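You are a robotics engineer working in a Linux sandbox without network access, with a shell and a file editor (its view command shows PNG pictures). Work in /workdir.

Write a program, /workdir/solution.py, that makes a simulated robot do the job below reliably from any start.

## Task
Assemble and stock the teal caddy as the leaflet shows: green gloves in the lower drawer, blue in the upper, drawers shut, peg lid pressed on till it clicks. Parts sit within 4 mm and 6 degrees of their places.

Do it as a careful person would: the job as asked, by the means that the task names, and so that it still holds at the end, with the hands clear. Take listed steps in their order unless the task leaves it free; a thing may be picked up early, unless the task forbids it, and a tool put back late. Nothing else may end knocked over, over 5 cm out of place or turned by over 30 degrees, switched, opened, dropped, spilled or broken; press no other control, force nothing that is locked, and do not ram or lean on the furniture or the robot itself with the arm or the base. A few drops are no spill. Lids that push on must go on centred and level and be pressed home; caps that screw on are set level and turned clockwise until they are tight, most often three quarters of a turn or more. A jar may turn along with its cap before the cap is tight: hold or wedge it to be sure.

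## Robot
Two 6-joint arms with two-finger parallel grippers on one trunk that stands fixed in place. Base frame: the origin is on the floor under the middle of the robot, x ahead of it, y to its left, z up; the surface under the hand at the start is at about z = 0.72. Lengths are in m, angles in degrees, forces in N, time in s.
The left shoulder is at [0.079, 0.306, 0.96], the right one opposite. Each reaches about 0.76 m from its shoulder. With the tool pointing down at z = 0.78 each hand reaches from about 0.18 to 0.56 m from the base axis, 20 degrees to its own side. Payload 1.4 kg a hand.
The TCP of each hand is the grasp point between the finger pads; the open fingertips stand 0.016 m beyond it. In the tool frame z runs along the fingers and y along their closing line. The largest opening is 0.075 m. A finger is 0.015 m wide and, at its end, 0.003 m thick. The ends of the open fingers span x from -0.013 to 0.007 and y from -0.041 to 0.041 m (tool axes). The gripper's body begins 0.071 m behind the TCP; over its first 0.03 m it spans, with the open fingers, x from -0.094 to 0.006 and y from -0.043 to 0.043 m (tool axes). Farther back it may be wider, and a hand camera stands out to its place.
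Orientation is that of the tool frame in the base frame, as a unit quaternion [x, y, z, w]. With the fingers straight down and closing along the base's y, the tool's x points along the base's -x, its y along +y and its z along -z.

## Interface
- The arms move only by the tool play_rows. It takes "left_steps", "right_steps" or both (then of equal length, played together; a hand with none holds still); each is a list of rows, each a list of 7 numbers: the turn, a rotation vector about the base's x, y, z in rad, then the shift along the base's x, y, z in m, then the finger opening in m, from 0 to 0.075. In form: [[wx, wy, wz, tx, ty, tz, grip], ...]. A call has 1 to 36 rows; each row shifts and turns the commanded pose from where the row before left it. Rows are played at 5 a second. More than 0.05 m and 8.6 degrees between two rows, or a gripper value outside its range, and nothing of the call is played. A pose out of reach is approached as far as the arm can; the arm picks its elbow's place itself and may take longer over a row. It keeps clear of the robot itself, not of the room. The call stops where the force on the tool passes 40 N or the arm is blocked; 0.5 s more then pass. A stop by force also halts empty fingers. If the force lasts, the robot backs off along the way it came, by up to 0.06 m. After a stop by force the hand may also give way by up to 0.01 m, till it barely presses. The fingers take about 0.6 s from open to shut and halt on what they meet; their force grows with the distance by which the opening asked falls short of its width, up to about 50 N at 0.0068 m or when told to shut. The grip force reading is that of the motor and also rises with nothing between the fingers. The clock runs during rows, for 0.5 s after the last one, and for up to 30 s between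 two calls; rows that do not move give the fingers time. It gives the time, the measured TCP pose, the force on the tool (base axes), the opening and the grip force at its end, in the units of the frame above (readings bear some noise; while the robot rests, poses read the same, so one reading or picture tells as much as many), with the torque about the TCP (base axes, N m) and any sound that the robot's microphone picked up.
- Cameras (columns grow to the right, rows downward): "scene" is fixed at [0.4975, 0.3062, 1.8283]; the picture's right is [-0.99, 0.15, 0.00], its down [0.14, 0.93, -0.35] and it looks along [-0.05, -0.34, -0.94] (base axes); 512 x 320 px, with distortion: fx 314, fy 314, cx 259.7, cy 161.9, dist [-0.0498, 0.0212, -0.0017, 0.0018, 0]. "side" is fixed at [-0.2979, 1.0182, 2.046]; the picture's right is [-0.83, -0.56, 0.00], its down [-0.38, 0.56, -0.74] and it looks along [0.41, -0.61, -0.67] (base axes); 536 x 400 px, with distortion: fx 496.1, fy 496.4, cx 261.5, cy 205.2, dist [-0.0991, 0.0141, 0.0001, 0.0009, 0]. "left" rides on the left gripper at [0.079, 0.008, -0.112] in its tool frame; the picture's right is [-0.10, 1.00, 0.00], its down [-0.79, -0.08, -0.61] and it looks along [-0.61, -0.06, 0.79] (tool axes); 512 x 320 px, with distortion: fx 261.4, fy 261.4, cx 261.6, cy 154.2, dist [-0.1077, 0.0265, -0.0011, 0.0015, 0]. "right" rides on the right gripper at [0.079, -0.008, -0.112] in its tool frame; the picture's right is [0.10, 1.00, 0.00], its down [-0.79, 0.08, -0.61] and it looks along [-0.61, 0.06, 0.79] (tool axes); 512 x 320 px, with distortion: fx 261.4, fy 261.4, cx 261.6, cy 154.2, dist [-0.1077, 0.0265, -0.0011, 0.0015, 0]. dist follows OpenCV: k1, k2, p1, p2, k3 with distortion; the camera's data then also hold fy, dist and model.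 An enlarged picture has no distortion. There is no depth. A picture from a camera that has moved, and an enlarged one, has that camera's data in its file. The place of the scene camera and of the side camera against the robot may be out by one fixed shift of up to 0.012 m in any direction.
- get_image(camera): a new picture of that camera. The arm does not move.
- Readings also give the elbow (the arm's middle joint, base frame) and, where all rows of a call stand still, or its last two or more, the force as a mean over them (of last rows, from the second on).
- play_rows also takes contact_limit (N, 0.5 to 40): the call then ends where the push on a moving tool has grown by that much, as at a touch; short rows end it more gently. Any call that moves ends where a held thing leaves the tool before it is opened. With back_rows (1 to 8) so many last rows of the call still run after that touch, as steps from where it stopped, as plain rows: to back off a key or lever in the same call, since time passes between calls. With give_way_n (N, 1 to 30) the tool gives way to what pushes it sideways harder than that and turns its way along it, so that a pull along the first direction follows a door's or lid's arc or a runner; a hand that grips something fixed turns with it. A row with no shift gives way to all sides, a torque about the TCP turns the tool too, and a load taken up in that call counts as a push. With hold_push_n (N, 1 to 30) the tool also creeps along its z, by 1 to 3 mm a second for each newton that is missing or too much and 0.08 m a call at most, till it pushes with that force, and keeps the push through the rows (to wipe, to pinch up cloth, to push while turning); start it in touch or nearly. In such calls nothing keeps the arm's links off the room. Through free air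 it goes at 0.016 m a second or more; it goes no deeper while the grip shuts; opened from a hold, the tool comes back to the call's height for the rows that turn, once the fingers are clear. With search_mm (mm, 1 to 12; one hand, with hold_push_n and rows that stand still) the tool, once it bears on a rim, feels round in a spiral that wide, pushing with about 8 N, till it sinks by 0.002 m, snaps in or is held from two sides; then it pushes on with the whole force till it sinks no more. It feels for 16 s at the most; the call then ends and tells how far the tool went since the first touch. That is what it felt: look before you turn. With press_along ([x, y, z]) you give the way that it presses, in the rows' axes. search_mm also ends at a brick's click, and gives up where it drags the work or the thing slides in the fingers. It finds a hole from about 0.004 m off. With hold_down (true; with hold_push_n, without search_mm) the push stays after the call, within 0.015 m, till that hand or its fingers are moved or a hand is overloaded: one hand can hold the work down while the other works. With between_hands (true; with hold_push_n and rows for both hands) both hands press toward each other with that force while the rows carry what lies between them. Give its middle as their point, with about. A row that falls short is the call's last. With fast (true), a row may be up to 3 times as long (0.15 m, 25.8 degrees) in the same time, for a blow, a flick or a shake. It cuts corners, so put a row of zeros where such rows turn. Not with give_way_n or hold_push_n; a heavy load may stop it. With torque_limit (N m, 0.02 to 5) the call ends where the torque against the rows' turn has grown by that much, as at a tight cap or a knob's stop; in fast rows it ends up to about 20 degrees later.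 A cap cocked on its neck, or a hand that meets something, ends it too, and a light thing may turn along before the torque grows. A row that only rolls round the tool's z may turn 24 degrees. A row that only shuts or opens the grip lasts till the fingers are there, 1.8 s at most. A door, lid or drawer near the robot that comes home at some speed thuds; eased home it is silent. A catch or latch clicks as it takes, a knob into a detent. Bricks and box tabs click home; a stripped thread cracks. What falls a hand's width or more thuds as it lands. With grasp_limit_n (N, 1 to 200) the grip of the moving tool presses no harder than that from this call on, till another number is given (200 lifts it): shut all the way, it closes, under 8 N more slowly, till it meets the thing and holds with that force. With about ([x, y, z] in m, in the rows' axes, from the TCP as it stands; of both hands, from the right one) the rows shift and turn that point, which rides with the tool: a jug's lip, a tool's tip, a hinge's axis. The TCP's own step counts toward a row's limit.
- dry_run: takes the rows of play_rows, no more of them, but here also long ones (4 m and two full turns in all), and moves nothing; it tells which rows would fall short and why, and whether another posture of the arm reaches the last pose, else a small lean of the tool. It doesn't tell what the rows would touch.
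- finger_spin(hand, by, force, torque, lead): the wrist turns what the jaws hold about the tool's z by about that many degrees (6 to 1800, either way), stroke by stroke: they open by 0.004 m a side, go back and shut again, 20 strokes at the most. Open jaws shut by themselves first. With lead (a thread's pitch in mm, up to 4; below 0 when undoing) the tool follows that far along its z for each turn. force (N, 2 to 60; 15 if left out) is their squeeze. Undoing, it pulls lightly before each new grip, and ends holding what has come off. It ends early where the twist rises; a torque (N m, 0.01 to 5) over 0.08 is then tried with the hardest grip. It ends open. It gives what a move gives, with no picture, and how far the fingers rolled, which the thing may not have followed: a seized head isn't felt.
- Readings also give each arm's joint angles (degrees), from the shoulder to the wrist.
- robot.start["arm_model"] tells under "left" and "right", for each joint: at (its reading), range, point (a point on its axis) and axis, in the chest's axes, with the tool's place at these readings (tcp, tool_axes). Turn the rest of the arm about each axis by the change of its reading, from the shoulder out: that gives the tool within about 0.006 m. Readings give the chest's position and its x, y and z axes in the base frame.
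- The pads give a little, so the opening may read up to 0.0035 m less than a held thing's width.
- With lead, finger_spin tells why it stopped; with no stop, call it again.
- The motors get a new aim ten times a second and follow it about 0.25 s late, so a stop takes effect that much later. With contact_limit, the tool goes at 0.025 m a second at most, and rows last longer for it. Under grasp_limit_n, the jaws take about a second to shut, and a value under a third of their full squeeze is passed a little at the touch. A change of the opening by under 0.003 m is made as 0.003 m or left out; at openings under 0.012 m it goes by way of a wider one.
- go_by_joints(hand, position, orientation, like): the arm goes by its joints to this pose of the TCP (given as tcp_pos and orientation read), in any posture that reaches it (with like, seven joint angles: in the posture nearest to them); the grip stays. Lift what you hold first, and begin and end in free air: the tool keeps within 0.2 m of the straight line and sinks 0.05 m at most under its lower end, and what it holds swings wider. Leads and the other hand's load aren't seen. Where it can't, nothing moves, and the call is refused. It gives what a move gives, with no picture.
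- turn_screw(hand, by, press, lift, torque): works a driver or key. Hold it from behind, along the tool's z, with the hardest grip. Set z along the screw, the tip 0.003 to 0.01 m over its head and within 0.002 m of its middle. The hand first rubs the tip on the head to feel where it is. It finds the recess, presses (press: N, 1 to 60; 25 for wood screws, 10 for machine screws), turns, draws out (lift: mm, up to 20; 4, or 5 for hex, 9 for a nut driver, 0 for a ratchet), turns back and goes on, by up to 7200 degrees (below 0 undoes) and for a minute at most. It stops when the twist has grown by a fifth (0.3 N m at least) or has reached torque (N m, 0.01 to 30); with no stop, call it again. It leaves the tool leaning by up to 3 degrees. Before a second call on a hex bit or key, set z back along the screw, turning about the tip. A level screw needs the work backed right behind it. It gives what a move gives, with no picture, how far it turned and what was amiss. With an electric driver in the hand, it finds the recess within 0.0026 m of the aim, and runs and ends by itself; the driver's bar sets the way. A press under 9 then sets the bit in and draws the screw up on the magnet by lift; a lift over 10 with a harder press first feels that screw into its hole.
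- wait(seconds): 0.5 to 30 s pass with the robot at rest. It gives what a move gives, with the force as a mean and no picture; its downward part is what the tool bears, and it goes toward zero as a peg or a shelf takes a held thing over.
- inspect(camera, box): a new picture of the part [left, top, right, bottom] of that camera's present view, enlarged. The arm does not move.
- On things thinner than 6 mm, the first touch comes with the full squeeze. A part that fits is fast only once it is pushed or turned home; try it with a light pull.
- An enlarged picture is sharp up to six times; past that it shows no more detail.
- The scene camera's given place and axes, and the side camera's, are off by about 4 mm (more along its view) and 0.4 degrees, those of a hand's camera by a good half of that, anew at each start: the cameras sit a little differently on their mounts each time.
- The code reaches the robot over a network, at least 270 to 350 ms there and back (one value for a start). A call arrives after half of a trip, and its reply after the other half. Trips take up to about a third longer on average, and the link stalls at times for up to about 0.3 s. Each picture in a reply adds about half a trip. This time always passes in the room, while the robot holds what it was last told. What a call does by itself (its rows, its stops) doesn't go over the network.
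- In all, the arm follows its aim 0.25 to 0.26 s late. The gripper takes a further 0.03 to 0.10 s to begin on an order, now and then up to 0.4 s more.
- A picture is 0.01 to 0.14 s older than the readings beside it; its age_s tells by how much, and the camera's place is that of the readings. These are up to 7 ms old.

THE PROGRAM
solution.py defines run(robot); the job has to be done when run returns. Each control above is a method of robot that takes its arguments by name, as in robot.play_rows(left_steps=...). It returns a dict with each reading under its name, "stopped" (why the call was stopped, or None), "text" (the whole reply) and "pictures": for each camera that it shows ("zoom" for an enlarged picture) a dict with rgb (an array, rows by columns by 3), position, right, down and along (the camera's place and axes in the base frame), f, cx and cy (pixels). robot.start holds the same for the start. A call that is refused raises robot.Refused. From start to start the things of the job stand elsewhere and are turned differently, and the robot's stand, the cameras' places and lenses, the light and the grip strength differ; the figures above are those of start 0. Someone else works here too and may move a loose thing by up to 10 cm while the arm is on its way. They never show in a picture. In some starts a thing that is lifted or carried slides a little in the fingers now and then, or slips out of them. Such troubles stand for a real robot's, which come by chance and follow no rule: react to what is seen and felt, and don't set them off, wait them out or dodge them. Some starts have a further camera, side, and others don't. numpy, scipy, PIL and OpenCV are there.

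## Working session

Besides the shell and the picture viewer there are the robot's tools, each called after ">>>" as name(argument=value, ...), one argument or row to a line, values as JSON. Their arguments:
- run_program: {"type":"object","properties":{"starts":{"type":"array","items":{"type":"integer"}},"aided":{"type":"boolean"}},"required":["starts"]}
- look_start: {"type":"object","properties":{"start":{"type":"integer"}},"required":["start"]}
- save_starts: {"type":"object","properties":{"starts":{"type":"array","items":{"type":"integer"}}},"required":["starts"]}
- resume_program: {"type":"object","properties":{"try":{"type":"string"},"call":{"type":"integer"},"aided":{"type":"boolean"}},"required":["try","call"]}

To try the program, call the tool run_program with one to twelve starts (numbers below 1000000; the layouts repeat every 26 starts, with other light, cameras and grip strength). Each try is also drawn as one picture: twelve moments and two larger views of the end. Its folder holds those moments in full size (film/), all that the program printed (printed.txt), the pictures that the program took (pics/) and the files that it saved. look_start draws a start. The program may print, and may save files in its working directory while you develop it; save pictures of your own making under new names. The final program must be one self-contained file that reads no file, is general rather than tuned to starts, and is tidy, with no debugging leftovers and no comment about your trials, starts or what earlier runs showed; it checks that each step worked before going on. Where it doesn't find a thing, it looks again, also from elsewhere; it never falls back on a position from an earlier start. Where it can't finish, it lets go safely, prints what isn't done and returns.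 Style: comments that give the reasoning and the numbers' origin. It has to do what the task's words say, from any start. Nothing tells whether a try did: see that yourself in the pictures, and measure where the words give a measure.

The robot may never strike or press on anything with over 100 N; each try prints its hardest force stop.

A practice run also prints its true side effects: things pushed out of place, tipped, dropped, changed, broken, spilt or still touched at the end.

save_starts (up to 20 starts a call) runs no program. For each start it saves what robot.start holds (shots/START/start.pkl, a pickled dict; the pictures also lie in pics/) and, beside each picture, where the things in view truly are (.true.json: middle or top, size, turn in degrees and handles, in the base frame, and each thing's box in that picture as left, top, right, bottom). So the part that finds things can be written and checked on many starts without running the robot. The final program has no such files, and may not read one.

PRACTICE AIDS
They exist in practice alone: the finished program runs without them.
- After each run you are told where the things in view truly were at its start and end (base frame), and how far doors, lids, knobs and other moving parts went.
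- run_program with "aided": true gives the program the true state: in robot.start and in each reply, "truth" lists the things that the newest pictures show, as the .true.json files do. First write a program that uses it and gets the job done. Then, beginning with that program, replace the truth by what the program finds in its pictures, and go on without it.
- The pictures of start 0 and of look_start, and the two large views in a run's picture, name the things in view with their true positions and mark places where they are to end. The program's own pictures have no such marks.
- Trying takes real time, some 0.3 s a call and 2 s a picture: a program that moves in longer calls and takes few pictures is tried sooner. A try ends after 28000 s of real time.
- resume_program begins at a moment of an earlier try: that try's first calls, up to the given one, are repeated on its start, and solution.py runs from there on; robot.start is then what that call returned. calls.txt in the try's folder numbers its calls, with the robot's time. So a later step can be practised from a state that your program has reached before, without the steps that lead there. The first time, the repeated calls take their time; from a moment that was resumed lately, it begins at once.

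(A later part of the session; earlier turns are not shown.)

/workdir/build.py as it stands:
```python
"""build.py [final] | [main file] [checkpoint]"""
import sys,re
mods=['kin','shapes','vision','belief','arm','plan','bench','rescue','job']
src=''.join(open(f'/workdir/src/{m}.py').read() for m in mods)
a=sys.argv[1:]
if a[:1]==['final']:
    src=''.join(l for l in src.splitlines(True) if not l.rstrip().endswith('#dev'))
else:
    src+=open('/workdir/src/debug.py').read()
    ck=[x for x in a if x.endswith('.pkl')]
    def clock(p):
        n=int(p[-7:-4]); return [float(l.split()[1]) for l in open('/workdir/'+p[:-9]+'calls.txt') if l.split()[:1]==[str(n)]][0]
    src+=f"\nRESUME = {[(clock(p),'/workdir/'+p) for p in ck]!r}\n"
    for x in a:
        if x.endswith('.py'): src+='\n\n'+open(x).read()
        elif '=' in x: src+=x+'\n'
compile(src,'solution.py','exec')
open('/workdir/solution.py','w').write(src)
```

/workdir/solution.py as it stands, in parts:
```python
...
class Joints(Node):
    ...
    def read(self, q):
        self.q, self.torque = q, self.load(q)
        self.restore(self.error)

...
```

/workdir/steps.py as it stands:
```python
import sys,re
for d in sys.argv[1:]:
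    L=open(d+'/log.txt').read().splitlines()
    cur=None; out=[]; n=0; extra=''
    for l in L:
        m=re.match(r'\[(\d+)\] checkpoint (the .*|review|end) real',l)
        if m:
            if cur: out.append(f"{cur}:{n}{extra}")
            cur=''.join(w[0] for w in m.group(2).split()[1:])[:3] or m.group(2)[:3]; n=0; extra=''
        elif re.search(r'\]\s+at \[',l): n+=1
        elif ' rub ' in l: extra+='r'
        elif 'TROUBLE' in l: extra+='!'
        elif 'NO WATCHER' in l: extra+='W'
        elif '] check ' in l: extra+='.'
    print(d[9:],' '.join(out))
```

```bash
cd /workdir && ./lg.sh 046_start280 404 440 | grep -v "route top\| look " | cut -c1-150; python3 steps.py runs/046_start* runs/041_start* runs/042_start* | cut -c1-200; grep -n "def press" -A22 src/arm.py; grep -n "def move" -A48 src/arm.py
```

```text
[404] r tcp [585.2 50.6 864.8] F [-0.7, 0.5, -0.9] op 21.0
[406] at [1.5 -0.7 7.8 0.1 -0.1 -0.3] in hand [-0.1 0.1 -0.4 -0.4 -1.0 -0.3] off [-4 6 1] tilt 0
[407] r tcp [584.6 51.4 867.6] F [-1.1, -1.5, -0.2] op 21.0
[409] at [0.9 0.4 11.1 0.1 0.0 -0.2] in hand [-0.7 0.1 -0.5 -0.5 -1.1 -0.4] off [-4 6 1] tilt 0
[410] r tcp [587.4 54.7 862.3] F [0.3, -0.2, 1.7] op 21.0
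[412] at [4.8 4.8 6.2 1.1 -1.2 0.1] in hand [-0.9 0.1 -0.5 -0.5 -1.1 -0.5] off [-5 7 1] tilt 2
[413] r tcp [586.6 53.8 862.5] F [-1.9, -1.2, 1.0] op 21.0
[415] at [3.8 3.8 6.2 0.9 -1.3 0.3] in hand [-0.7 0.2 -0.5 -0.5 -1.0 -0.6] off [-5 6 1] tilt 2
[416] r tcp [583.3 51.1 861.4] F [-3.0, -1.5, 0.9] op 21.0
[418] at [-1.0 0.9 4.2 0.4 -0.0 0.5] in hand [-0.2 0.2 -0.4 -0.6 -1.0 -0.7] off [-4 5 0] tilt 1
[419] r tcp [584.1 51.8 861.7] F [-1.4, 0.1, 1.8] op 21.0
[420] r tcp [582.9 49.8 857.3] F [-2.8, -1.2, -3.0] op 21.2 heard: snap
[421] r tcp [585.7 52.9 863.7] F [-0.4, -0.6, -0.1] op 29.2
[422] r tcp [588.0 53.6 901.2] F [0.4, 0.2, -0.4] op 29.2
[422] checkpoint the tape roll
[422] plan the tape roll left 0.0 turn 0.0 last 0.0 at [0. 0. 19.] azimuth -30 tilt 40
[423] r tcp [201.4 -452.1 966.0] F [1.0, -0.8, 0.1] op 29.2
[424] l tcp [197.6 449.4 959.0] F [0.7, 1.0, 0.3] op 68.7
[425] r tcp [467.4 -82.0 957.0] F [-0.1, 0.1, 0.1] op 29.2
[426] watch 0.8 0.8 [468.9 -82.2 957.0]
[427] l tcp [400.1 153.3 786.9] F [-0.5, -0.6, 1.3] op 68.7
[429] l tcp [400.7 156.1 764.6] F [0.1, 1.0, 2.0] op 68.7
[431] l tcp [398.8 155.5 743.5] F [-0.8, -0.3, 0.9] op 68.7
[432] l tcp [401.1 154.6 744.5] F [-1.2, 0.4, 1.3] op 46.6
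[433] l tcp [586.1 49.6 916.6] F [-1.9, -0.3, -0.6] op 46.6
[435] at [3. 0.3 65.0 -0.1 -0.7 -0.2] in hand [-0.3 0. 0.8 -0. -0.0 -0.0] off [-3 7 0] tilt 0
[436] l tcp [581.8 49.0 893.6] F [-4.3, 1.9, -0.1] op 46.6
[438] at [-0.8 3.3 42.2 0.2 0.2 0.2] in hand [0.0 0.0 0.1 -0. 0.1 -0.0] off [-4 6 1] tilt 1
[439] l tcp [582.4 48.2 896.5] F [3.6, -2.5, -0.8] op 46.6
start273 ld:7. bd:7. frd:4. fld:7. ld:7. gg:6. ud:7. bg:6. pl:6 tr:4. pgr:9. yt:7. bb:9. rc:8. pb:7. rev:0....
start274 ld:7. bd:4. frd:4. fld:5. ld:7. gg:3. ud:7. bg:2. pl:4 tr:4. pgr:5. yt:5. bb:6. rc:6. pb:11. rev:0...
start275 ld:7. bd:7. frd:5. fld:7rr. ld:9.!. gg:3. ud:7. bg:6. pl:5 tr:4. pgr:5. yt:6. bb:8. rc:8. pb:9. rev:0..
start276 ld:7. bd:4. frd:4. fld:5. ld:7. gg:5. ud:7. bg:5. pl:5 tr:7. pgr:6. yt:6. bb:11. rc:5. pb:7. rev:0..
start277 ld:6. bd:5. frd:4. fld:6. ld:7. gg:4. ud:7. bg:6. pl:3 tr:6. pgr:7. yt:6. bb:11. rc:6. pb:8. rev:0.....
start278 ld:7. bd:4. frd:4. fld:4. ld:7. gg:3. ud:7. bg:3. pl:4 tr:4. pgr:7. yt:7. bb:6. rc:6. pb:7. rev:0...
start279 ld:6. bd:10r. frd:6. fld:5. ld:7. gg:3. ud:7. bg:7. pl:4 tr:5. pgr:6. yt:5. bb:9. rc:6. pb:12. rev:0...
start280 ld:6. bd:5r. frd:4. fld:5. ld:9. gg:3. ud:7. bg:3. pl:31! tr:5. pgr:7. yt:6. bb:10. rc:7. pb:6. rev:0...
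start281 ld:7. bd:5. frd:4. fld:5. ld:7. gg:5. ud:7. bg:3. pl:6 tr:4. pgr:5. yt:5. bb:5. rc:5. pb:7. rev:0...
start282 ld:5. bd:7. frd:4. fld:4. ld:9. gg:6. ud:7. bg:3. pl:7 tr:5. pgr:7. yt:6. bb:6. rc:5. pb:8. rev:0..
start283 ld:6. bd:8. frd:6. fld:4. ld:8!. gg:4. ud:7. bg:7. pl:3 tr:4. pgr:7. yt:8. bb:8. rc:6. pb:7. rev:0..
start284 ld:9rr. bd:5. frd:7. fld:7. ld:9.!. gg:4. ud:7. bg:3. pl:12 tr:4. pgr:6. yt:5. bb:8. rc:5. pb:5. rev:0...
start261 ld:6. bd:6. frd:6. fld:4. ld:7. gg:3. ud:9. bg:2. pl:4 tr:4. pgr:7. yt:8. bb:5. rc:6. pb:6. rev:0...
start262 ld:4. bd:4. frd:4. fld:5.. ld:7. gg:4!!. ud:7!. bg:6. pl:6 tr:4. pgr:6. yt:5. bb:6. rc:7. pb:15. rev:0...
start263 ld:6. bd:7. frd:4. fld:7. ld:7!. gg:4. ud:7. bg:3. pl:9 tr:5. pgr:6. yt:5. bb:6. rc:6. pb:7. rev:0...
start264 ld:7. bd:6rr. frd:4. fld:5. ld:8. gg:3!. ud:7. bg:8. pl:6 tr:4. pgr:9. yt:5. bb:8. rc:7. pb:9. rev:0...
start265 ld:5. bd:5r. frd:4. fld:4. ld:8. gg:6. ud:7. bg:6. pl:5 tr:4. pgr:6. yt:5. bb:8. rc:6. pb:7. rev:0..
start266 ld:7. bd:15rrr. frd:4. fld:5. ld:7. gg:3. ud:8. bg:3. pl:4 tr:6. pgr:5. yt:5. bb:6. rc:5. pb:6. rev:0..
start267 ld:4. bd:7. frd:4. fld:4. ld:7. gg:6. ud:7. bg:6. pl:4 tr:6. pgr:7. yt:6. bb:7. rc:5. pb:9. rev:0..
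start268 ld:6. bd:7. frd:6. fld:5. ld:7. gg:5. ud:7. bg:7. pl:3 tr:5. pgr:9. yt:5. bb:8. rc:6. pb:8. rev:0..
start269 ld:5. bd:4. frd:5. fld:4. ld:7. gg:3. ud:7!. bg:3. pl:7 tr:5. pgr:5. yt:5. bb:10. rc:6. pb:5. rev:0..
start270 ld:6. bd:4. frd:4. fld:7. ld:7. gg:4. ud:7. bg:3. pl:8 tr:5. pgr:5. yt:6. bb:9. rc:5. pb:7. rev:0..
start271 ld:7. bd:4. frd:5. fld:4. ld:7. gg:5. ud:9. bg:3. pl:4 tr:6. pgr:6. yt:6. bb:8. rc:5. pb:6. rev:0...
start272 ld:5. bd:4. frd:6. fld:7. ld:7. gg:4. ud:9. bg:2. pl:27! tr:4. pgr:7. yt:7. bb:9. rc:8. pb:7. rev:0..
start188 ld:6. bd:7. frd:4. fld:4. ld:8. gg:7. ud:10. bg:3. pl:5 tr:5. pgr:7. yt:7. bb:7. rc:5. pb:13!. rev:0..
start192 ld:21rrrrrr. bd:5. frd:5. fld:7. ld:7. gg:6. ud:7. bg:3!. pl:4 tr:4. pgr:7. yt:5. bb:8. rc:8. pb:9. rev:0..
start209 ld:4. bd:6rr. frd:4. fld:5. ld:7. gg:7. ud:8. bg:2. pl:5 tr:5. pgr:5. yt:6. bb:6. rc:7. pb:6. rev:0..
start213 ld:5r. bd:4. frd:4. fld:4. ld:7. gg:4. ud:7. bg:3. pl:8 tr:4. pgr:6. yt:7. bb:10. rc:6. pb:8. rev:0...
start215 ld:21rrrrrrr. bd:4. frd:4. fld:4. ld:7!. gg:4. ud:7. bg:6. pl:6 tr:6. pgr:6. yt:8. bb:8. rc:6. pb:8. rev:0..
start217 ld:4. bd:6. frd:4. fld:4. ld:7. gg:4. ud:7. bg:3. pl:7 tr:4. pgr:5. yt:6. bb:11. rc:7. pb:7. rev:0..
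start232 ld:4. bd:5r. frd:5. fld:6. ld:7. gg:4. ud:7!!. bg:4. pl:3 tr:4. pgr:6. yt:6. bb:9. rc:5. pb:9. rev:0..
start238 ld:7. bd:6rr. frd:4. fld:6. ld:7. gg:6. ud:7. bg:6. pl:6 tr:4. pgr:10. yt:8. bb:7. rc:7. pb:12. rev:0..
230:    def press(self, force):
231-        """Pushes on what the tool touches with this force (N, base axes), and eases off again.
232-
233-        The wrist is eight times softer than the elbow, so a straight command would push sideways as well.
234-        """
235-        q = self.joints.q
236-        T, points, axes = self.chain.links(q)
237-        lag = np.cross(axes, T[:3, 3] - points) @ force / self.STIFFNESS
238-        self.follow([q + share * lag for share in np.sin(np.linspace(0, math.pi, 21)[1:]) ** 2], 0)
239-
240-    def set_grip(self, opening, **options):
241-        self.grip = float(np.clip(opening, 0, self.OPEN))
242-        self.play([[0] * 6 + [self.grip]] * 2, **options)
243-
244-    def is_holding(self):
245-        """The pads give, so the opening reads up to 3.5 mm less than a held part is wide."""
246-        return max(self.width - 0.0045, 0.001) < self.opening < self.width + 0.003
247-
248-    def release(self):
249-        """Openings under 12 mm are only reached by way of a wider one."""
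250-        self.set_grip(max(self.width + 0.007, 0.013))
209:    def move(self, *goals, pace=10, learn=LAG):
210-        """Straight from goal to goal, pace mm a row."""
211-        poses, self.parked = [self.tool.world()], False
212-        for goal in goals:
213-            poses += line(poses[-1], goal, pace)
214-        return self.follow(self.solve(poses[1:])[0], learn)
215-
216-    def settle(self, goal, within, tries=3, learn=LAG):
217-        """Moves till the tool is within so many mm of the goal, as far as friction lets it."""
218-        for _ in range(tries):
219-            mm, degrees = apart(self.tool.world(), goal)
220-            if max(mm, 2 * degrees) < within or self.move(goal, pace=4, learn=learn):
221-                break
222-
223-    def haul(self, goal):
224-        """Moves a load that drags. The lag that it causes is learnt, and forgotten at the end to leave no strain."""
225-        bias = self.bias
226-        self.settle(goal, 2.0, 4, 4 * self.LAG)
227-        self.bias = bias
228-        self.follow([self.joints.q], 0)
229-
230-    def press(self, force):
231-        """Pushes on what the tool touches with this force (N, base axes), and eases off again.
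232-
233-        The wrist is eight times softer than the elbow, so a straight command would push sideways as well.
234-        """
235-        q = self.joints.q
236-        T, points, axes = self.chain.links(q)
237-        lag = np.cross(axes, T[:3, 3] - points) @ force / self.STIFFNESS
238-        self.follow([q + share * lag for share in np.sin(np.linspace(0, math.pi, 21)[1:]) ** 2], 0)
239-
240-    def set_grip(self, opening, **options):
241-        self.grip = float(np.clip(opening, 0, self.OPEN))
242-        self.play([[0] * 6 + [self.grip]] * 2, **options)
243-
244-    def is_holding(self):
245-        """The pads give, so the opening reads up to 3.5 mm less than a held part is wide."""
246-        return max(self.width - 0.0045, 0.001) < self.opening < self.width + 0.003
247-
248-    def release(self):
249-        """Openings under 12 mm are only reached by way of a wider one."""
250-        self.set_grip(max(self.width + 0.007, 0.013))
```

```bash
cd /workdir && python3 build.py final && n=$(grep -n "what is believed about places" solution.py | cut -d: -f1) && sed -n "1,330p" solution.py
```

```text
"""Assembles and stocks the teal caddy, in the order of its leaflet.

The arms are soft and their readings are degrees off, while the parts fit with half a millimetre to spare.
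So everything rests on pictures: each thing has a solid model whose edges are fitted to them, and one
Gaussian belief holds the places of the things together with the errors of the arms and the cameras.
Shapes are given in mm and all else in m; the shapes were measured in enlarged pictures.
"""
import contextlib
import functools
import itertools
import math

import cv2
import numpy as np
from scipy.spatial import ConvexHull
from scipy.spatial.transform import Rotation


# ---------------------------------------------------------------- rigid motions and the arm's geometry

def rot(v):
    return cv2.Rodrigues(np.asarray(v, float).reshape(3, 1))[0]


def rotvec(R):
    return Rotation.from_matrix(R).as_rotvec()


def pose(R=None, p=(0, 0, 0)):
    T = np.eye(4)
    if R is not None:
        T[:3, :3] = R
    T[:3, 3] = p
    return T


def shift(x, y, z):
    """A pure shift, given in mm."""
    return pose(None, (x / 1000, y / 1000, z / 1000))


def turn(x=0.0, y=0.0, z=0.0):
    """A pure turn, given as a rotation vector in degrees."""
    return pose(rot(np.radians([x, y, z])))


def turned(T, degrees):
    """T turned about the vertical through its own origin."""
    return pose(turn(z=degrees)[:3, :3] @ T[:3, :3], T[:3, 3])


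def inv(T):
    return pose(T[:3, :3].T, -T[:3, :3].T @ T[:3, 3])


def apply(T, X):
    return np.asarray(X, float) @ T[:3, :3].T + T[:3, 3]


def nudged(T, twist):
    return T @ pose(rot(twist[3:]), twist[:3])


def twist_between(A, B):
    """The shift and turn, in A's axes, that take A to B."""
    D = inv(A) @ B
    return np.r_[D[:3, 3], rotvec(D[:3, :3])]


def apart(A, B):
    """How far two poses are from each other, in mm and degrees."""
    twist = twist_between(A, B)
    return 1000 * np.linalg.norm(twist[:3]), math.degrees(np.linalg.norm(twist[3:]))


def adjoint(T):
    """Takes a twist in T's own axes to one about the base's origin."""
    A = np.zeros((6, 6))
    A[:3, :3] = A[3:, 3:] = T[:3, :3]
    A[:3, 3:] = np.cross(T[:3, 3], T[:3, :3].T).T
    return A


def heading(T):
    return math.degrees(math.atan2(T[1, 0], T[0, 0]))


def aim(azimuth, tilt, roll=0.0):
    """The tool leaning by tilt from straight down, its fingers pointing toward azimuth and its camera behind."""
    return turn(z=azimuth) @ turn(y=180 - tilt) @ turn(z=roll)


def angle_about(axis, a, b):
    """The signed angles from a to b, seen along the axis."""
    dot = lambda u, v: (u * v).sum(-1)
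    return np.arctan2(dot(axis, np.cross(a, b)), dot(a, b) - dot(a, axis) * dot(b, axis))


def spun(axis, angle, v):
    """The vectors v turned about the axis by these angles."""
    c, s = np.cos(angle)[:, None], np.sin(angle)[:, None]
    return v * c + np.cross(axis, v) * s + axis * (axis * v).sum(-1, keepdims=True) * (1 - c)


class Chain:
    """An arm as its model tells it: a swivel, three joints in one plane and a wrist whose two axes meet."""

    USED = [0, 1, 3, 4, 5, 6]

    def __init__(self, model, chest):
        take = lambda key: np.array(model[key], float)[self.USED]
        self.at, self.range = np.radians(take('at')), np.radians(take('range'))
        self.point = apply(chest, take('point'))
        axis = take('axis') @ chest[:3, :3].T
        self.axis = axis / np.linalg.norm(axis, axis=1)[:, None]
        self.tool = chest @ pose(Rotation.from_matrix(np.array(model['tool_axes']).T).as_matrix(), model['tcp'])

    def forward(self, q):
        return self.links(q)[0]

    def carry(self, q, point):
        """Where a point of the tool's frame lies for each row of joint angles."""
        X = apply(self.tool, point)
        for i in reversed(range(6)):
            X = self.point[i] + spun(self.axis[i], q[:, i] - self.at[i], X - self.point[i])
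        return X

    def links(self, q):
        """The tool's pose, and a point on each joint's axis with its direction."""
        T = np.eye(4)
        points, axes = np.empty((6, 3)), np.empty((6, 3))
        for i in range(6):
            points[i], axes[i] = apply(T, self.point[i]), T[:3, :3] @ self.axis[i]
            R = rot(self.axis[i] * (q[i] - self.at[i]))
            T = T @ pose(R, self.point[i] - R @ self.point[i])
        return T @ self.tool, points, axes

    def inverse(self, goals, least=0.0):
        """Joint angles for tool poses, and the elbow's bend that these need (below 0: out of reach).

        The elbow is up and stays bent by the least angle given, even if the tool then falls short.
        """
        P, A, n = self.point, self.axis, self.axis[1]
        G = np.reshape(goals, (-1, 4, 4)) @ inv(self.tool)
        R = G[:, :3, :3]
        rest = P[5] + A[5] * (A[5] @ (P[4] - P[5]))
        wrist = R @ rest + G[:, :3, 3] - P[0]
        swivel = angle_about(A[0], np.cross(n, [0, 0, 1.0]), wrist)
        wrist, along, across = (spun(A[0], -swivel, v) for v in (wrist, R @ A[5], R @ A[4]))
        hinge = np.cross(n, along) * np.sign(A[4] @ np.cross(n, A[5]))
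        hinge /= np.maximum(np.linalg.norm(hinge, axis=1), 1e-9)[:, None]
        pitch = angle_about(n, A[4], hinge)
        span = P[0] + wrist - spun(n, pitch, rest - P[3]) - P[1]
        upper, fore = P[2] - P[1], P[3] - P[2]
        cosine = ((span ** 2).sum(1) - upper @ upper - fore @ fore) / (2 * math.sqrt((upper @ upper) * (fore @ fore)))
        bend = np.arccos(np.clip(cosine, -1, 1))
        elbow = np.maximum(bend, least) - angle_about(n, upper, fore)
        shoulder = angle_about(n, upper + spun(n, elbow, fore), span)
        q = self.at + np.c_[swivel, shoulder, elbow, pitch - shoulder - elbow,
                            angle_about(hinge, spun(n, pitch, A[5]), along), angle_about(along, hinge, across)]
        middle = self.range.mean(1)
        return (q - middle + math.pi) % (2 * math.pi) - math.pi + middle, bend - np.maximum(cosine - 1, 0)


# ---------------------------------------------------------------- shapes

# The parts tray's floor: the table top at 0.72 and 4 mm of tray.
TRAY_Z = 0.724
# Colours as they show from above in neutral light, in which the tray is GREY.
GREY, TABLE, WHITE, TEAL = (112, 114, 118), (62, 62, 66), (205, 205, 205), (42, 135, 135)
BLACK, DARK = (48, 48, 48), (70, 72, 75)
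# A drawer's floor gets less light than its rim.
SHELTERED = (135, 135, 135)


class Solid:
    """A convex piece of a thing: the hull of points given in mm. One that isn't sharp hides things but has no edges to fit."""

    def __init__(self, points, colour, sharp=True):
        hull = ConvexHull(np.asarray(points, float) / 1000)
        self.corners, self.triangles = hull.points[hull.vertices], hull.points[hull.simplices]
        self.colour, self.sharp = np.asarray(colour, float), sharp
        middle = self.corners.mean(0)
        self.ball = np.r_[middle, np.linalg.norm(self.corners - middle, axis=1).max()]
        planes, face = np.unique(hull.equations.round(7) + 0.0, axis=0, return_inverse=True)
        self.normals, self.offsets, face = planes[:, :3], -planes[:, 3], face.ravel()
        i, k = np.nonzero(face[:, None] < face[hull.neighbors])
        self.edges = np.stack([self.triangles[i, k - 1], self.triangles[i, k - 2]], 1)
        self.edge_faces = np.c_[face[i], face[hull.neighbors[i, k]]]
        a, b = self.normals[self.edge_faces.T]
        # Facets of a round wall meet at 30 degrees or less: those edges show only as outline.
        self.crease = (a * b).sum(1) < 0.8


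def box(x, y, z, colour, sharp=True):
    return Solid(list(itertools.product(x, y, z)), colour, sharp)


def rounded(x, y, z, radius):
    """Points on a box whose edges are rounded."""
    a, b = np.radians(np.meshgrid((0, 30, 60, 90), (0, 30, 60, 90))).reshape(2, -1)
    corner = radius * (1 - np.c_[np.cos(a) * np.cos(b), np.sin(a) * np.cos(b), np.sin(b)])
    return np.vstack([np.array(at) + corner * inward for at, inward in
                      zip(itertools.product(x, y, z), itertools.product((1, -1), repeat=3))])


def lathe(*steps):
    """A round thing from (height, radius, colour of the stretch above)."""
    a = np.arange(24) * math.pi / 12
    # 1.005: a 24-sided ring is on average that much narrower than the circle through its corners.
    ring = lambda z, r: np.c_[1.005 * r * np.cos(a), 1.005 * r * np.sin(a), np.full(24, z)]
    return [Solid(np.vstack([ring(*low[:2]), ring(*high[:2])]), low[2]) for low, high in zip(steps, steps[1:]) if high[0] > low[0]]


def rim(x, y, z, thick, colour):
    inner = (y[0] + thick, y[1] - thick)
    return [box(x, (y[0], inner[0]), z, colour), box(x, (inner[1], y[1]), z, colour),
            box((x[0], x[0] + thick), inner, z, colour), box((x[1] - thick, x[1]), inner, z, colour)]


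def caddy_shape():
    """The caddy about the middle of its foot: its front is toward -x, the drawer tower toward +y."""
    side = [(-75, 3), (75, 3), (75, 61.6), (10.5, 61.6), (-75, 39.3)]
    solids = [Solid([(x, y, z) for x, z in side for y in (-130, -127)], TEAL)]
    blocks = [((-75, 75), (-130, 130), (0, 3)),
              ((-75, 75), (127, 130), (3, 104.5)), ((-75, 75), (25, 28), (3, 104.5)), ((72, 75), (28, 127), (3, 104.5)),
              ((72, 75), (-127, 25), (3, 61.6)), ((-75, -72), (-127, 25), (3, 39.3)),
              ((-75, 72), (28, 35.4), (49.5, 52.7)), ((-75, 72), (119.6, 127), (49.5, 52.7))]
    for a, b in (-5.3, -2.5), (2.5, 5.3):
        blocks += [((a, b), (-127, -123.4), (3, 48.6)), ((a, b), (21.4, 25), (3, 48.6))]
        for y in -25, -77:
            blocks += [((-29.8, -8.3), (y + a, y + b), (3, 11.5)), ((-72, -68.4), (y + a, y + b), (3, 31))]
        blocks += [((8.3, 29.8), (a - 51, b - 51), (3, 11.5)), ((68.4, 72), (a - 51, b - 51), (3, 37))]
    return solids + [box(*block, TEAL) for block in blocks]


def divider_shape(length, height):
    return [box((-length / 2, length / 2), (-2, 2), (0, height), WHITE)]


def holder_shape(length):
    return [box((-length / 2, length / 2), y, (0, 13.4), DARK) for y in ((-6.4, -2.5), (2.5, 6.4))]


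def trimmed(boxes, radius):
    """Boxes that together make up a larger one, with the edges of that one rounded."""
    spans = [1000 * np.array([s.corners.min(0), s.corners.max(0)]) for s in boxes]
    points = rounded(*zip(np.min(spans, (0, 1)), np.max(spans, (0, 1))), radius)
    return [Solid(np.clip(points, *span), s.colour) for s, span in zip(boxes, spans)]


def drawer_shape():
    """A drawer about the middle of its box's foot, the handle toward -x."""
    return (trimmed(rim((-72.8, 72.8), (-47.3, 47.3), (0, 44), 2.5, WHITE), 1.8)
            + [box((-70.3, 70.3), (-44.8, 44.8), (0, 3), SHELTERED)]
            + trimmed([box((-92.8, -71), (-5, 5), (12, 33.5), WHITE)], 1.5))


def lid_shape():
    x, y = (-75, 75), (-52.5, 52.5)
    return (trimmed([box(x, y, (5, 7.6), WHITE)] + rim(x, y, (7.6, 17.2), 2.8, WHITE), 2)
            + [box((-71.5, 71.5), (-49, 49), (0, 5), WHITE)] + lathe((7.6, 11, WHITE), (41.3, 11, WHITE), (45.3, 7, WHITE)))


def glove_shape(glove, band):
    stretches = ((-55, -23.5), glove), ((-23.5, 23.5), band), ((23.5, 55), glove)
    return trimmed([box(x, (-28.3, 28.3), (0, 21.4), colour) for x, colour in stretches], 7)


def tray_shape():
    x, y = (-190, 190), (-390, 390)
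    return [box(x, y, (-4, 0), GREY)] + rim(x, y, (0, 14), 3, GREY)


def tape_shape():
    """A ring of 24 wedges round a white core."""
    def wedges(inner, outer, colour):
        for a in np.arange(24) * math.pi / 12:
            ring = [(r * math.cos(b), r * math.sin(b)) for r, b in
                    ((inner, a), (outer, a), (outer, a + math.pi / 12), (inner, a + math.pi / 12))]
            yield Solid([(x, y, z) for x, y in ring for z in (0, 25)], colour)
    return [*wedges(14.5, 24.5, (205, 160, 110)), *wedges(12.7, 14.5, WHITE)]


PINK, BROWN, YELLOW, PURPLE = (200, 115, 155), (115, 60, 25), (215, 190, 35), (95, 50, 160)
PALE, CREAM = (200, 185, 195), (190, 185, 165)
SHAPES = dict(
    # What stands behind the tray, the leaflet among it, begins 25 mm from its rim and is kept clear of as a wall.
    beyond=[box((215, 300), (-600, 600), (0, 400), TABLE)],
    tray=tray_shape(), caddy=caddy_shape(), drawer=drawer_shape(), lid=lid_shape(), tape=tape_shape(),
    long=divider_shape(151, 58), short=divider_shape(69, 46),
    long_holder=holder_shape(79), short_holder=holder_shape(40),
    green=glove_shape((155, 205, 165), (35, 125, 55)), blue=glove_shape((135, 170, 215), (20, 55, 160)),
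    red=[box((-18, 18), (-28, 28), (0, 80), (190, 32, 30))],
    pink=lathe((0, 19, PINK), (12, 19, PALE), (69, 19, PINK), (78, 19, PINK), (93, 11, WHITE), (112, 11, WHITE)),
    brown=lathe((0, 14.3, BROWN), (9, 14.3, CREAM), (44, 14.3, BROWN), (51, 14.3, BROWN), (60, 9.6, BLACK), (78, 9.6, BLACK)),
    yellow=lathe((0, 19.1, YELLOW), (69, 19.1, YELLOW), (69, 19.5, YELLOW), (80, 19.5, YELLOW)),
    purple=lathe((0, 17.5, WHITE), (13, 17.5, PURPLE), (62, 17.5, WHITE), (75, 17.5, WHITE),
                 (75, 15.6, PURPLE), (75.2, 15.6, PURPLE)))


@functools.lru_cache(200)
def hand_shape(opening):
    """The fingers at this opening (m) and the gripper's body, in the tool's frame."""
    # Each ring: z, its span in x, and how far its inner and outer face lie outside the opening.
    rings = [(13.5, -5.6, 4.9, 0.1, 3.3), (-1, -18.7, 4.3, 0, 5.2), (-26, -40.9, 5.7, 1.5, 12.2),
             (-54, -85, 5.3, 5, 24.6), (-64.5, -85, 5.3, 5, 24.6)]
    solids = [box((-92, 6), (-48, 48), (-88, -67), BLACK, False)]
    for side in -1, 1:
        y = lambda outside: side * (500 * opening + outside)
        corners = [[(a, y(i), z), (b, y(i), z), (b, y(o), z), (a, y(o), z)] for z, a, b, i, o in rings]
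        solids += [Solid(low + high, BLACK) for low, high in zip(corners, corners[1:])]
    return solids


def wrist_shape(camera_y):
    """What lies behind the gripper's body: the motors, and the camera on its stalk."""
    return [box((-80, -8), (-36, 36), (-250, -88), BLACK), box((-8, 70), (-10, 10), (-140, -110), BLACK),
            box((64, 99), (camera_y - 14, camera_y + 14), (-135, -99), BLACK)]


def skin(solids, step):
    """Points about this far apart all over the solids."""
    points = []
    for a, b, c in np.vstack([s.triangles for s in solids]):
        n = int(np.linalg.norm([b - a, c - a, c - b], axis=1).max() / step) + 1
        i, j = np.tril_indices(n + 1)
        points.append(a + np.outer(i, b - a) / n + np.outer(j, c - b) / n)
    points = np.vstack(points)
    return points[np.unique(np.round(points / (0.6 * step)), axis=0, return_index=True)[1]]
```

```bash
cd /workdir && sed -n 1,208p src/arm.py; grep -n "#dev\|note(\|DEV\|truth\|checkpoint\|open(" solution.py
```

```text
# ---------------------------------------------------------------- an arm

class Joints(Node):
    """The arm from its foot to its tool. Its errors: each joint's zero, and how far each yields under its load."""

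    def __init__(self, chain, foot):
        super().__init__(np.eye(4), foot)
        self.chain, self.home, self.error = chain, foot.local.copy(), np.zeros(12)
        self.read(chain.at)

    def load(self, q):
        """Gravity's torque on the joints (N m) for rough link masses; only its pattern over postures matters."""
        T, P, A = self.chain.links(q)
        places = np.array([P[1], (P[1] + P[2]) / 2, (P[2] + P[3]) / 2, P[3], P[5], apply(T, [-0.04, 0, -0.11])])
        weights = np.outer([0, 1.3, 1.0, 0.45, 0.35, 0.7], [0, 0, -9.81])
        return np.array([np.cross(places[i:] - P[i], weights[i:]).sum(0) @ A[i] for i in range(6)])

    def read(self, q):
        self.q, self.torque = q, self.load(q)
        self.restore(self.error)

    def state(self):
        return self.error

    def restore(self, state):
        self.error = state
        T, self.points, self.axes = self.chain.links(self.q + self.offsets(self.torque))
        self.local = inv(self.home) @ T

    def offsets(self, torque):
        return self.error[:6] + self.error[6:] * torque

    def nudge(self, change):
        self.restore(self.error + change)

    def slopes(self):
        J = adjoint(self.parent.world() @ inv(self.home)) @ np.c_[np.cross(self.points, self.axes), self.axes].T
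        return np.c_[J, J * self.torque]


def between(A, B, share):
    return pose(rot(share * rotvec(B[:3, :3] @ A[:3, :3].T)) @ A[:3, :3], A[:3, 3] + share * (B[:3, 3] - A[:3, 3]))


def line(A, B, pace):
    """Poses from A (left out) to B, at most pace mm apart; a degree counts as 4 mm, about the hand's length."""
    mm, degrees = apart(A, B)
    n = max(1, math.ceil(max(mm, 4 * degrees) / pace))
    return [between(A, B, (k + 1) / n) for k in range(n)]


def gap_between(a, b):
    """The least distance between two sets of balls."""
    return (np.linalg.norm(a[:, None, :3] - b[:, :3], axis=2) - a[:, None, 3] - b[:, 3]).min()


class Arm:
    """Moves one hand to true poses, through what is believed about its errors."""

    # Half the dead zone that friction gives each joint, from the lag between command and reading.
    PLAY = np.radians([0.12, 0.22, 0.22, 0.2, 0.2, 0.12])
    # In free air a joint rests up to this far from its command; more than that means that the hand touches something.
    LAG = math.radians(1.5)
    # What the joints' errors leave unexplained; it changes with the posture.
    DRIFT = spreads(1.0, 0.2)
    # The motors' torque for each radian that a joint is held back (N m), from force readings against a fixed thing.
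    STIFFNESS = np.array([80, 80, 80, 10, 10, 10])
    # The force is reckoned from the motors' torque, which tells nothing along an arm that is nearly straight.
    STRAIGHTEST = math.radians(14)
    # Each joint's zero may be some degrees off, and its sag some tenths of a degree for each N m.
    DOUBT = np.radians([2.5] * 6 + [0.01, 0.1, 0.3, 0.5, 0.5, 0.01])
    OPEN = 0.075

    def __init__(self, robot, belief, hand):
        self.robot, self.belief, self.hand, self.side = robot, belief, hand, 1 if hand == 'left' else -1
        start = robot.start
        self.chain = Chain(start['arm_model'][hand], pose(np.array(start['chest axes']).T, start['chest position']))
        self.mount = inv(self.chain.tool) @ camera_pose(start['pictures'][hand])
        self.foot = belief.add(Node(pose(None, self.chain.point[0])), spreads(5, 0.4))
        self.joints = belief.add(Joints(self.chain, self.foot), self.DOUBT)
        self.tool = belief.add(Node(np.eye(4), self.joints, hand_shape(self.OPEN), 0.0007), self.DRIFT)
        self.camera = belief.add(Node(self.mount, self.tool), spreads(2.5, 0.25))
        self.view = Picture(start['pictures'][hand], self.camera)
        self.back = wrist_shape(1000 * self.mount[1, 3])
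        # Beside the trunk it is out of the way and out of the scene camera's view.
        self.rest = pose(None, (0.2, self.side * 0.45, 0.96)) @ aim(self.side * 45, 10)
        self.command, self.aim = self.chain.tool, self.chain.at
        self.way, self.bias = np.zeros(6), np.zeros(6)
        self.opening = self.grip = self.OPEN
        self.source = self.width = None
        self.parked, self.adrift, self.heard = False, False, ''
        self.skins = {}

    @property
    def held(self):
        return next((node for node in self.belief.nodes if node.parent is self.tool and node is not self.camera), None)

    def solids(self, opening):
        return hand_shape(round(opening, 3)) + self.back

    def skin(self, opening):
        """Points all over the hand at this opening."""
        key = round(opening, 3)
        if key not in self.skins:
            self.skins[key] = np.vstack([skin(hand_shape(key)[1:] + self.back[1:], 0.005),
                                         skin(hand_shape(key)[:1] + self.back[:1], 0.012)])
        return self.skins[key]

    def balls(self, T):
        """Balls (middle and radius) round the arm as it reads with the tool at T, sized by where dry_run lets two arms meet."""
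        T, P, A = self.chain.links(self.solve([T], False)[0][0])
        # The forearm starts 63 mm above the elbow's axis.
        knee = P[2] + 0.063 * np.cross(P[3] - P[2], A[2]) / np.linalg.norm(P[3] - P[2])
        hand = np.array([(-43, 0, -163, 40), (-43, 0, -115, 40), (-43, 0, -55, 35), (0, 0, -5, 25), (85, 0, -120, 15),
                         *itertools.product((-83, 3), (-56, 56), [-62], [12])]) / 1000
        return np.vstack([np.linspace((*knee, 0.068), (*P[3], 0.056), 7), (*P[2], 0.06), (*P[4], 0.046),
                          np.c_[apply(T, hand[:, :3]), hand[:, 3]]])

    def arc(self, start, goal):
        """The tool's poses as all joints turn evenly from one pose to the other."""
        a, b = self.chain.inverse([start, goal])[0]
        return [start] + [self.chain.forward(q) for q in np.linspace(a, b, 3 + int(np.abs(b - a).max() / 0.03))[1:-1]] + [goal]

    def note(self, T):
        """Takes in a reading of the tool's pose."""
        q = self.chain.inverse(T)[0][0]
        moved = np.linalg.norm(q - self.joints.q)
        self.joints.read(q)
        if moved > 0.003:
            kept, slot = math.exp(-moved / 0.6), self.tool.slot
            self.tool.local = between(np.eye(4), self.tool.local, kept)
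            self.belief.P[slot] *= kept
            self.belief.P[:, slot] *= kept
            self.belief.loosen(self.tool, np.hypot(self.DRIFT * math.sqrt(1 - kept ** 2), spreads(0.25, 0.04)))

    def picture(self, points=None):
        """The camera's whole view, or the part round these points enlarged."""
        if points is None:
            data = self.robot.get_image(camera=self.hand)['pictures'][self.hand]
        else:
            data = self.robot.inspect(camera=self.hand, box=self.view.box_round(points))['pictures']['zoom']
        self.note(camera_pose(data) @ inv(self.mount))
        return Picture(data, self.camera)

    def solve(self, poses, exact=True):
        """The joint readings at which the tool truly has these poses, and how much farther the elbow could stretch there."""
        least = self.STRAIGHTEST + max(self.joints.offsets(self.joints.torque)[2], 0)
        q, bend = self.chain.inverse(self.joints.home @ inv(self.foot.local) @ np.array(poses) @ inv(self.tool.local), least)
        torques = np.array([self.joints.load(each) for each in q]) if exact else self.joints.torque
        return q - self.joints.offsets(torques), bend - least

    def ease(self, poses):
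        """0 where a pose is barely reached, 1 where elbow, joint ranges and trunk leave plenty of room."""
        q, spare = self.solve(poses, False)
        margin = np.minimum(q - self.chain.range[:, 0], self.chain.range[:, 1] - q).min(1)
        # The robot keeps the hand's camera clear of its shoulders and the beam under them; these limits are dry_run's.
        x, _, z = self.chain.carry(q, self.mount[:3, 3]).T
        ahead = x - np.interp(z, (0.9, 0.95, 1.0, 1.05), (0.197, 0.16, 0.16, 0.05))
        return np.min([np.degrees(spare) / 28, (np.degrees(margin) - 2) / 12, ahead / 0.015], 0, initial=1)

    def follow(self, angles, learn=LAG):
        """Plays rows that lead the joints through these readings, and learns up to so much of the lag that is left."""
        rows = []
        for q in np.clip(angles, *(self.chain.range + (0.015, -0.015)).T):
            self.way = np.clip(self.way + 2 * (q - self.aim) / self.PLAY, -1, 1)
            self.aim = q
            goal = self.chain.forward(q + self.bias + self.PLAY * self.way)
            for T in line(self.command, goal, 34):
                rows.append([*rotvec(T[:3, :3] @ self.command[:3, :3].T), *(T[:3, 3] - self.command[:3, 3]), self.grip])
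                self.command = T
        for first in range(0, len(rows), 36):
            amiss = self.play(rows[first:first + 36])
            if amiss:
                return amiss
        if learn:
            if self.adrift:
                self.command, self.adrift = self.chain.forward(self.joints.q + self.PLAY * self.way), False
            else:
                self.bias = np.clip(self.bias + 0.8 * np.clip(self.aim - self.joints.q, -0.02, 0.02), -learn, learn)
            self.aim = self.joints.q
        return None

    def take(self, reply):
        """Takes in a reply's readings, and gives the pose among them."""
        reading = pose(Rotation.from_quat(reply[self.hand + '_orientation']).as_matrix(), reply[self.hand + '_tcp_pos'])
        self.note(reading)
        self.heard += reply.get('heard') or ''
        self.opening = reply[self.hand + '_opening']
        self.tool.solids = hand_shape(self.opening)
        tell(self, reply)  #dev
        return reading

    def play(self, rows, **options):
        """Tells why the rows were stopped or fell short, if they did."""
        try:
            reply = self.robot.play_rows(**{self.hand + '_steps': np.array(rows, float).tolist()}, **options)
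            amiss = reply['stopped'] or next((reply[key] for key in reply if 'out of reach' in key), None)
            self.take(reply)
        except self.robot.Refused as refusal:
            amiss = str(refusal)
        if amiss:
            # The robot goes on from a pose that it measured under load. Only the next move in free air shows which.
            self.command, self.adrift = self.take(self.robot.wait(seconds=1)), True
            self.aim, self.way, self.bias = self.joints.q, np.zeros(6), np.zeros(6)
        return amiss

947:    def note(self, T):
965:        self.note(camera_pose(data) @ inv(self.mount))
1009:        self.note(reading)
```

```bash
cd /workdir && python3 build.py final && cp solution.py final_047.py && python3 -c "import ast;ast.parse(open('solution.py').read())" && wc -l solution.py
```

```text
2483 solution.py
```

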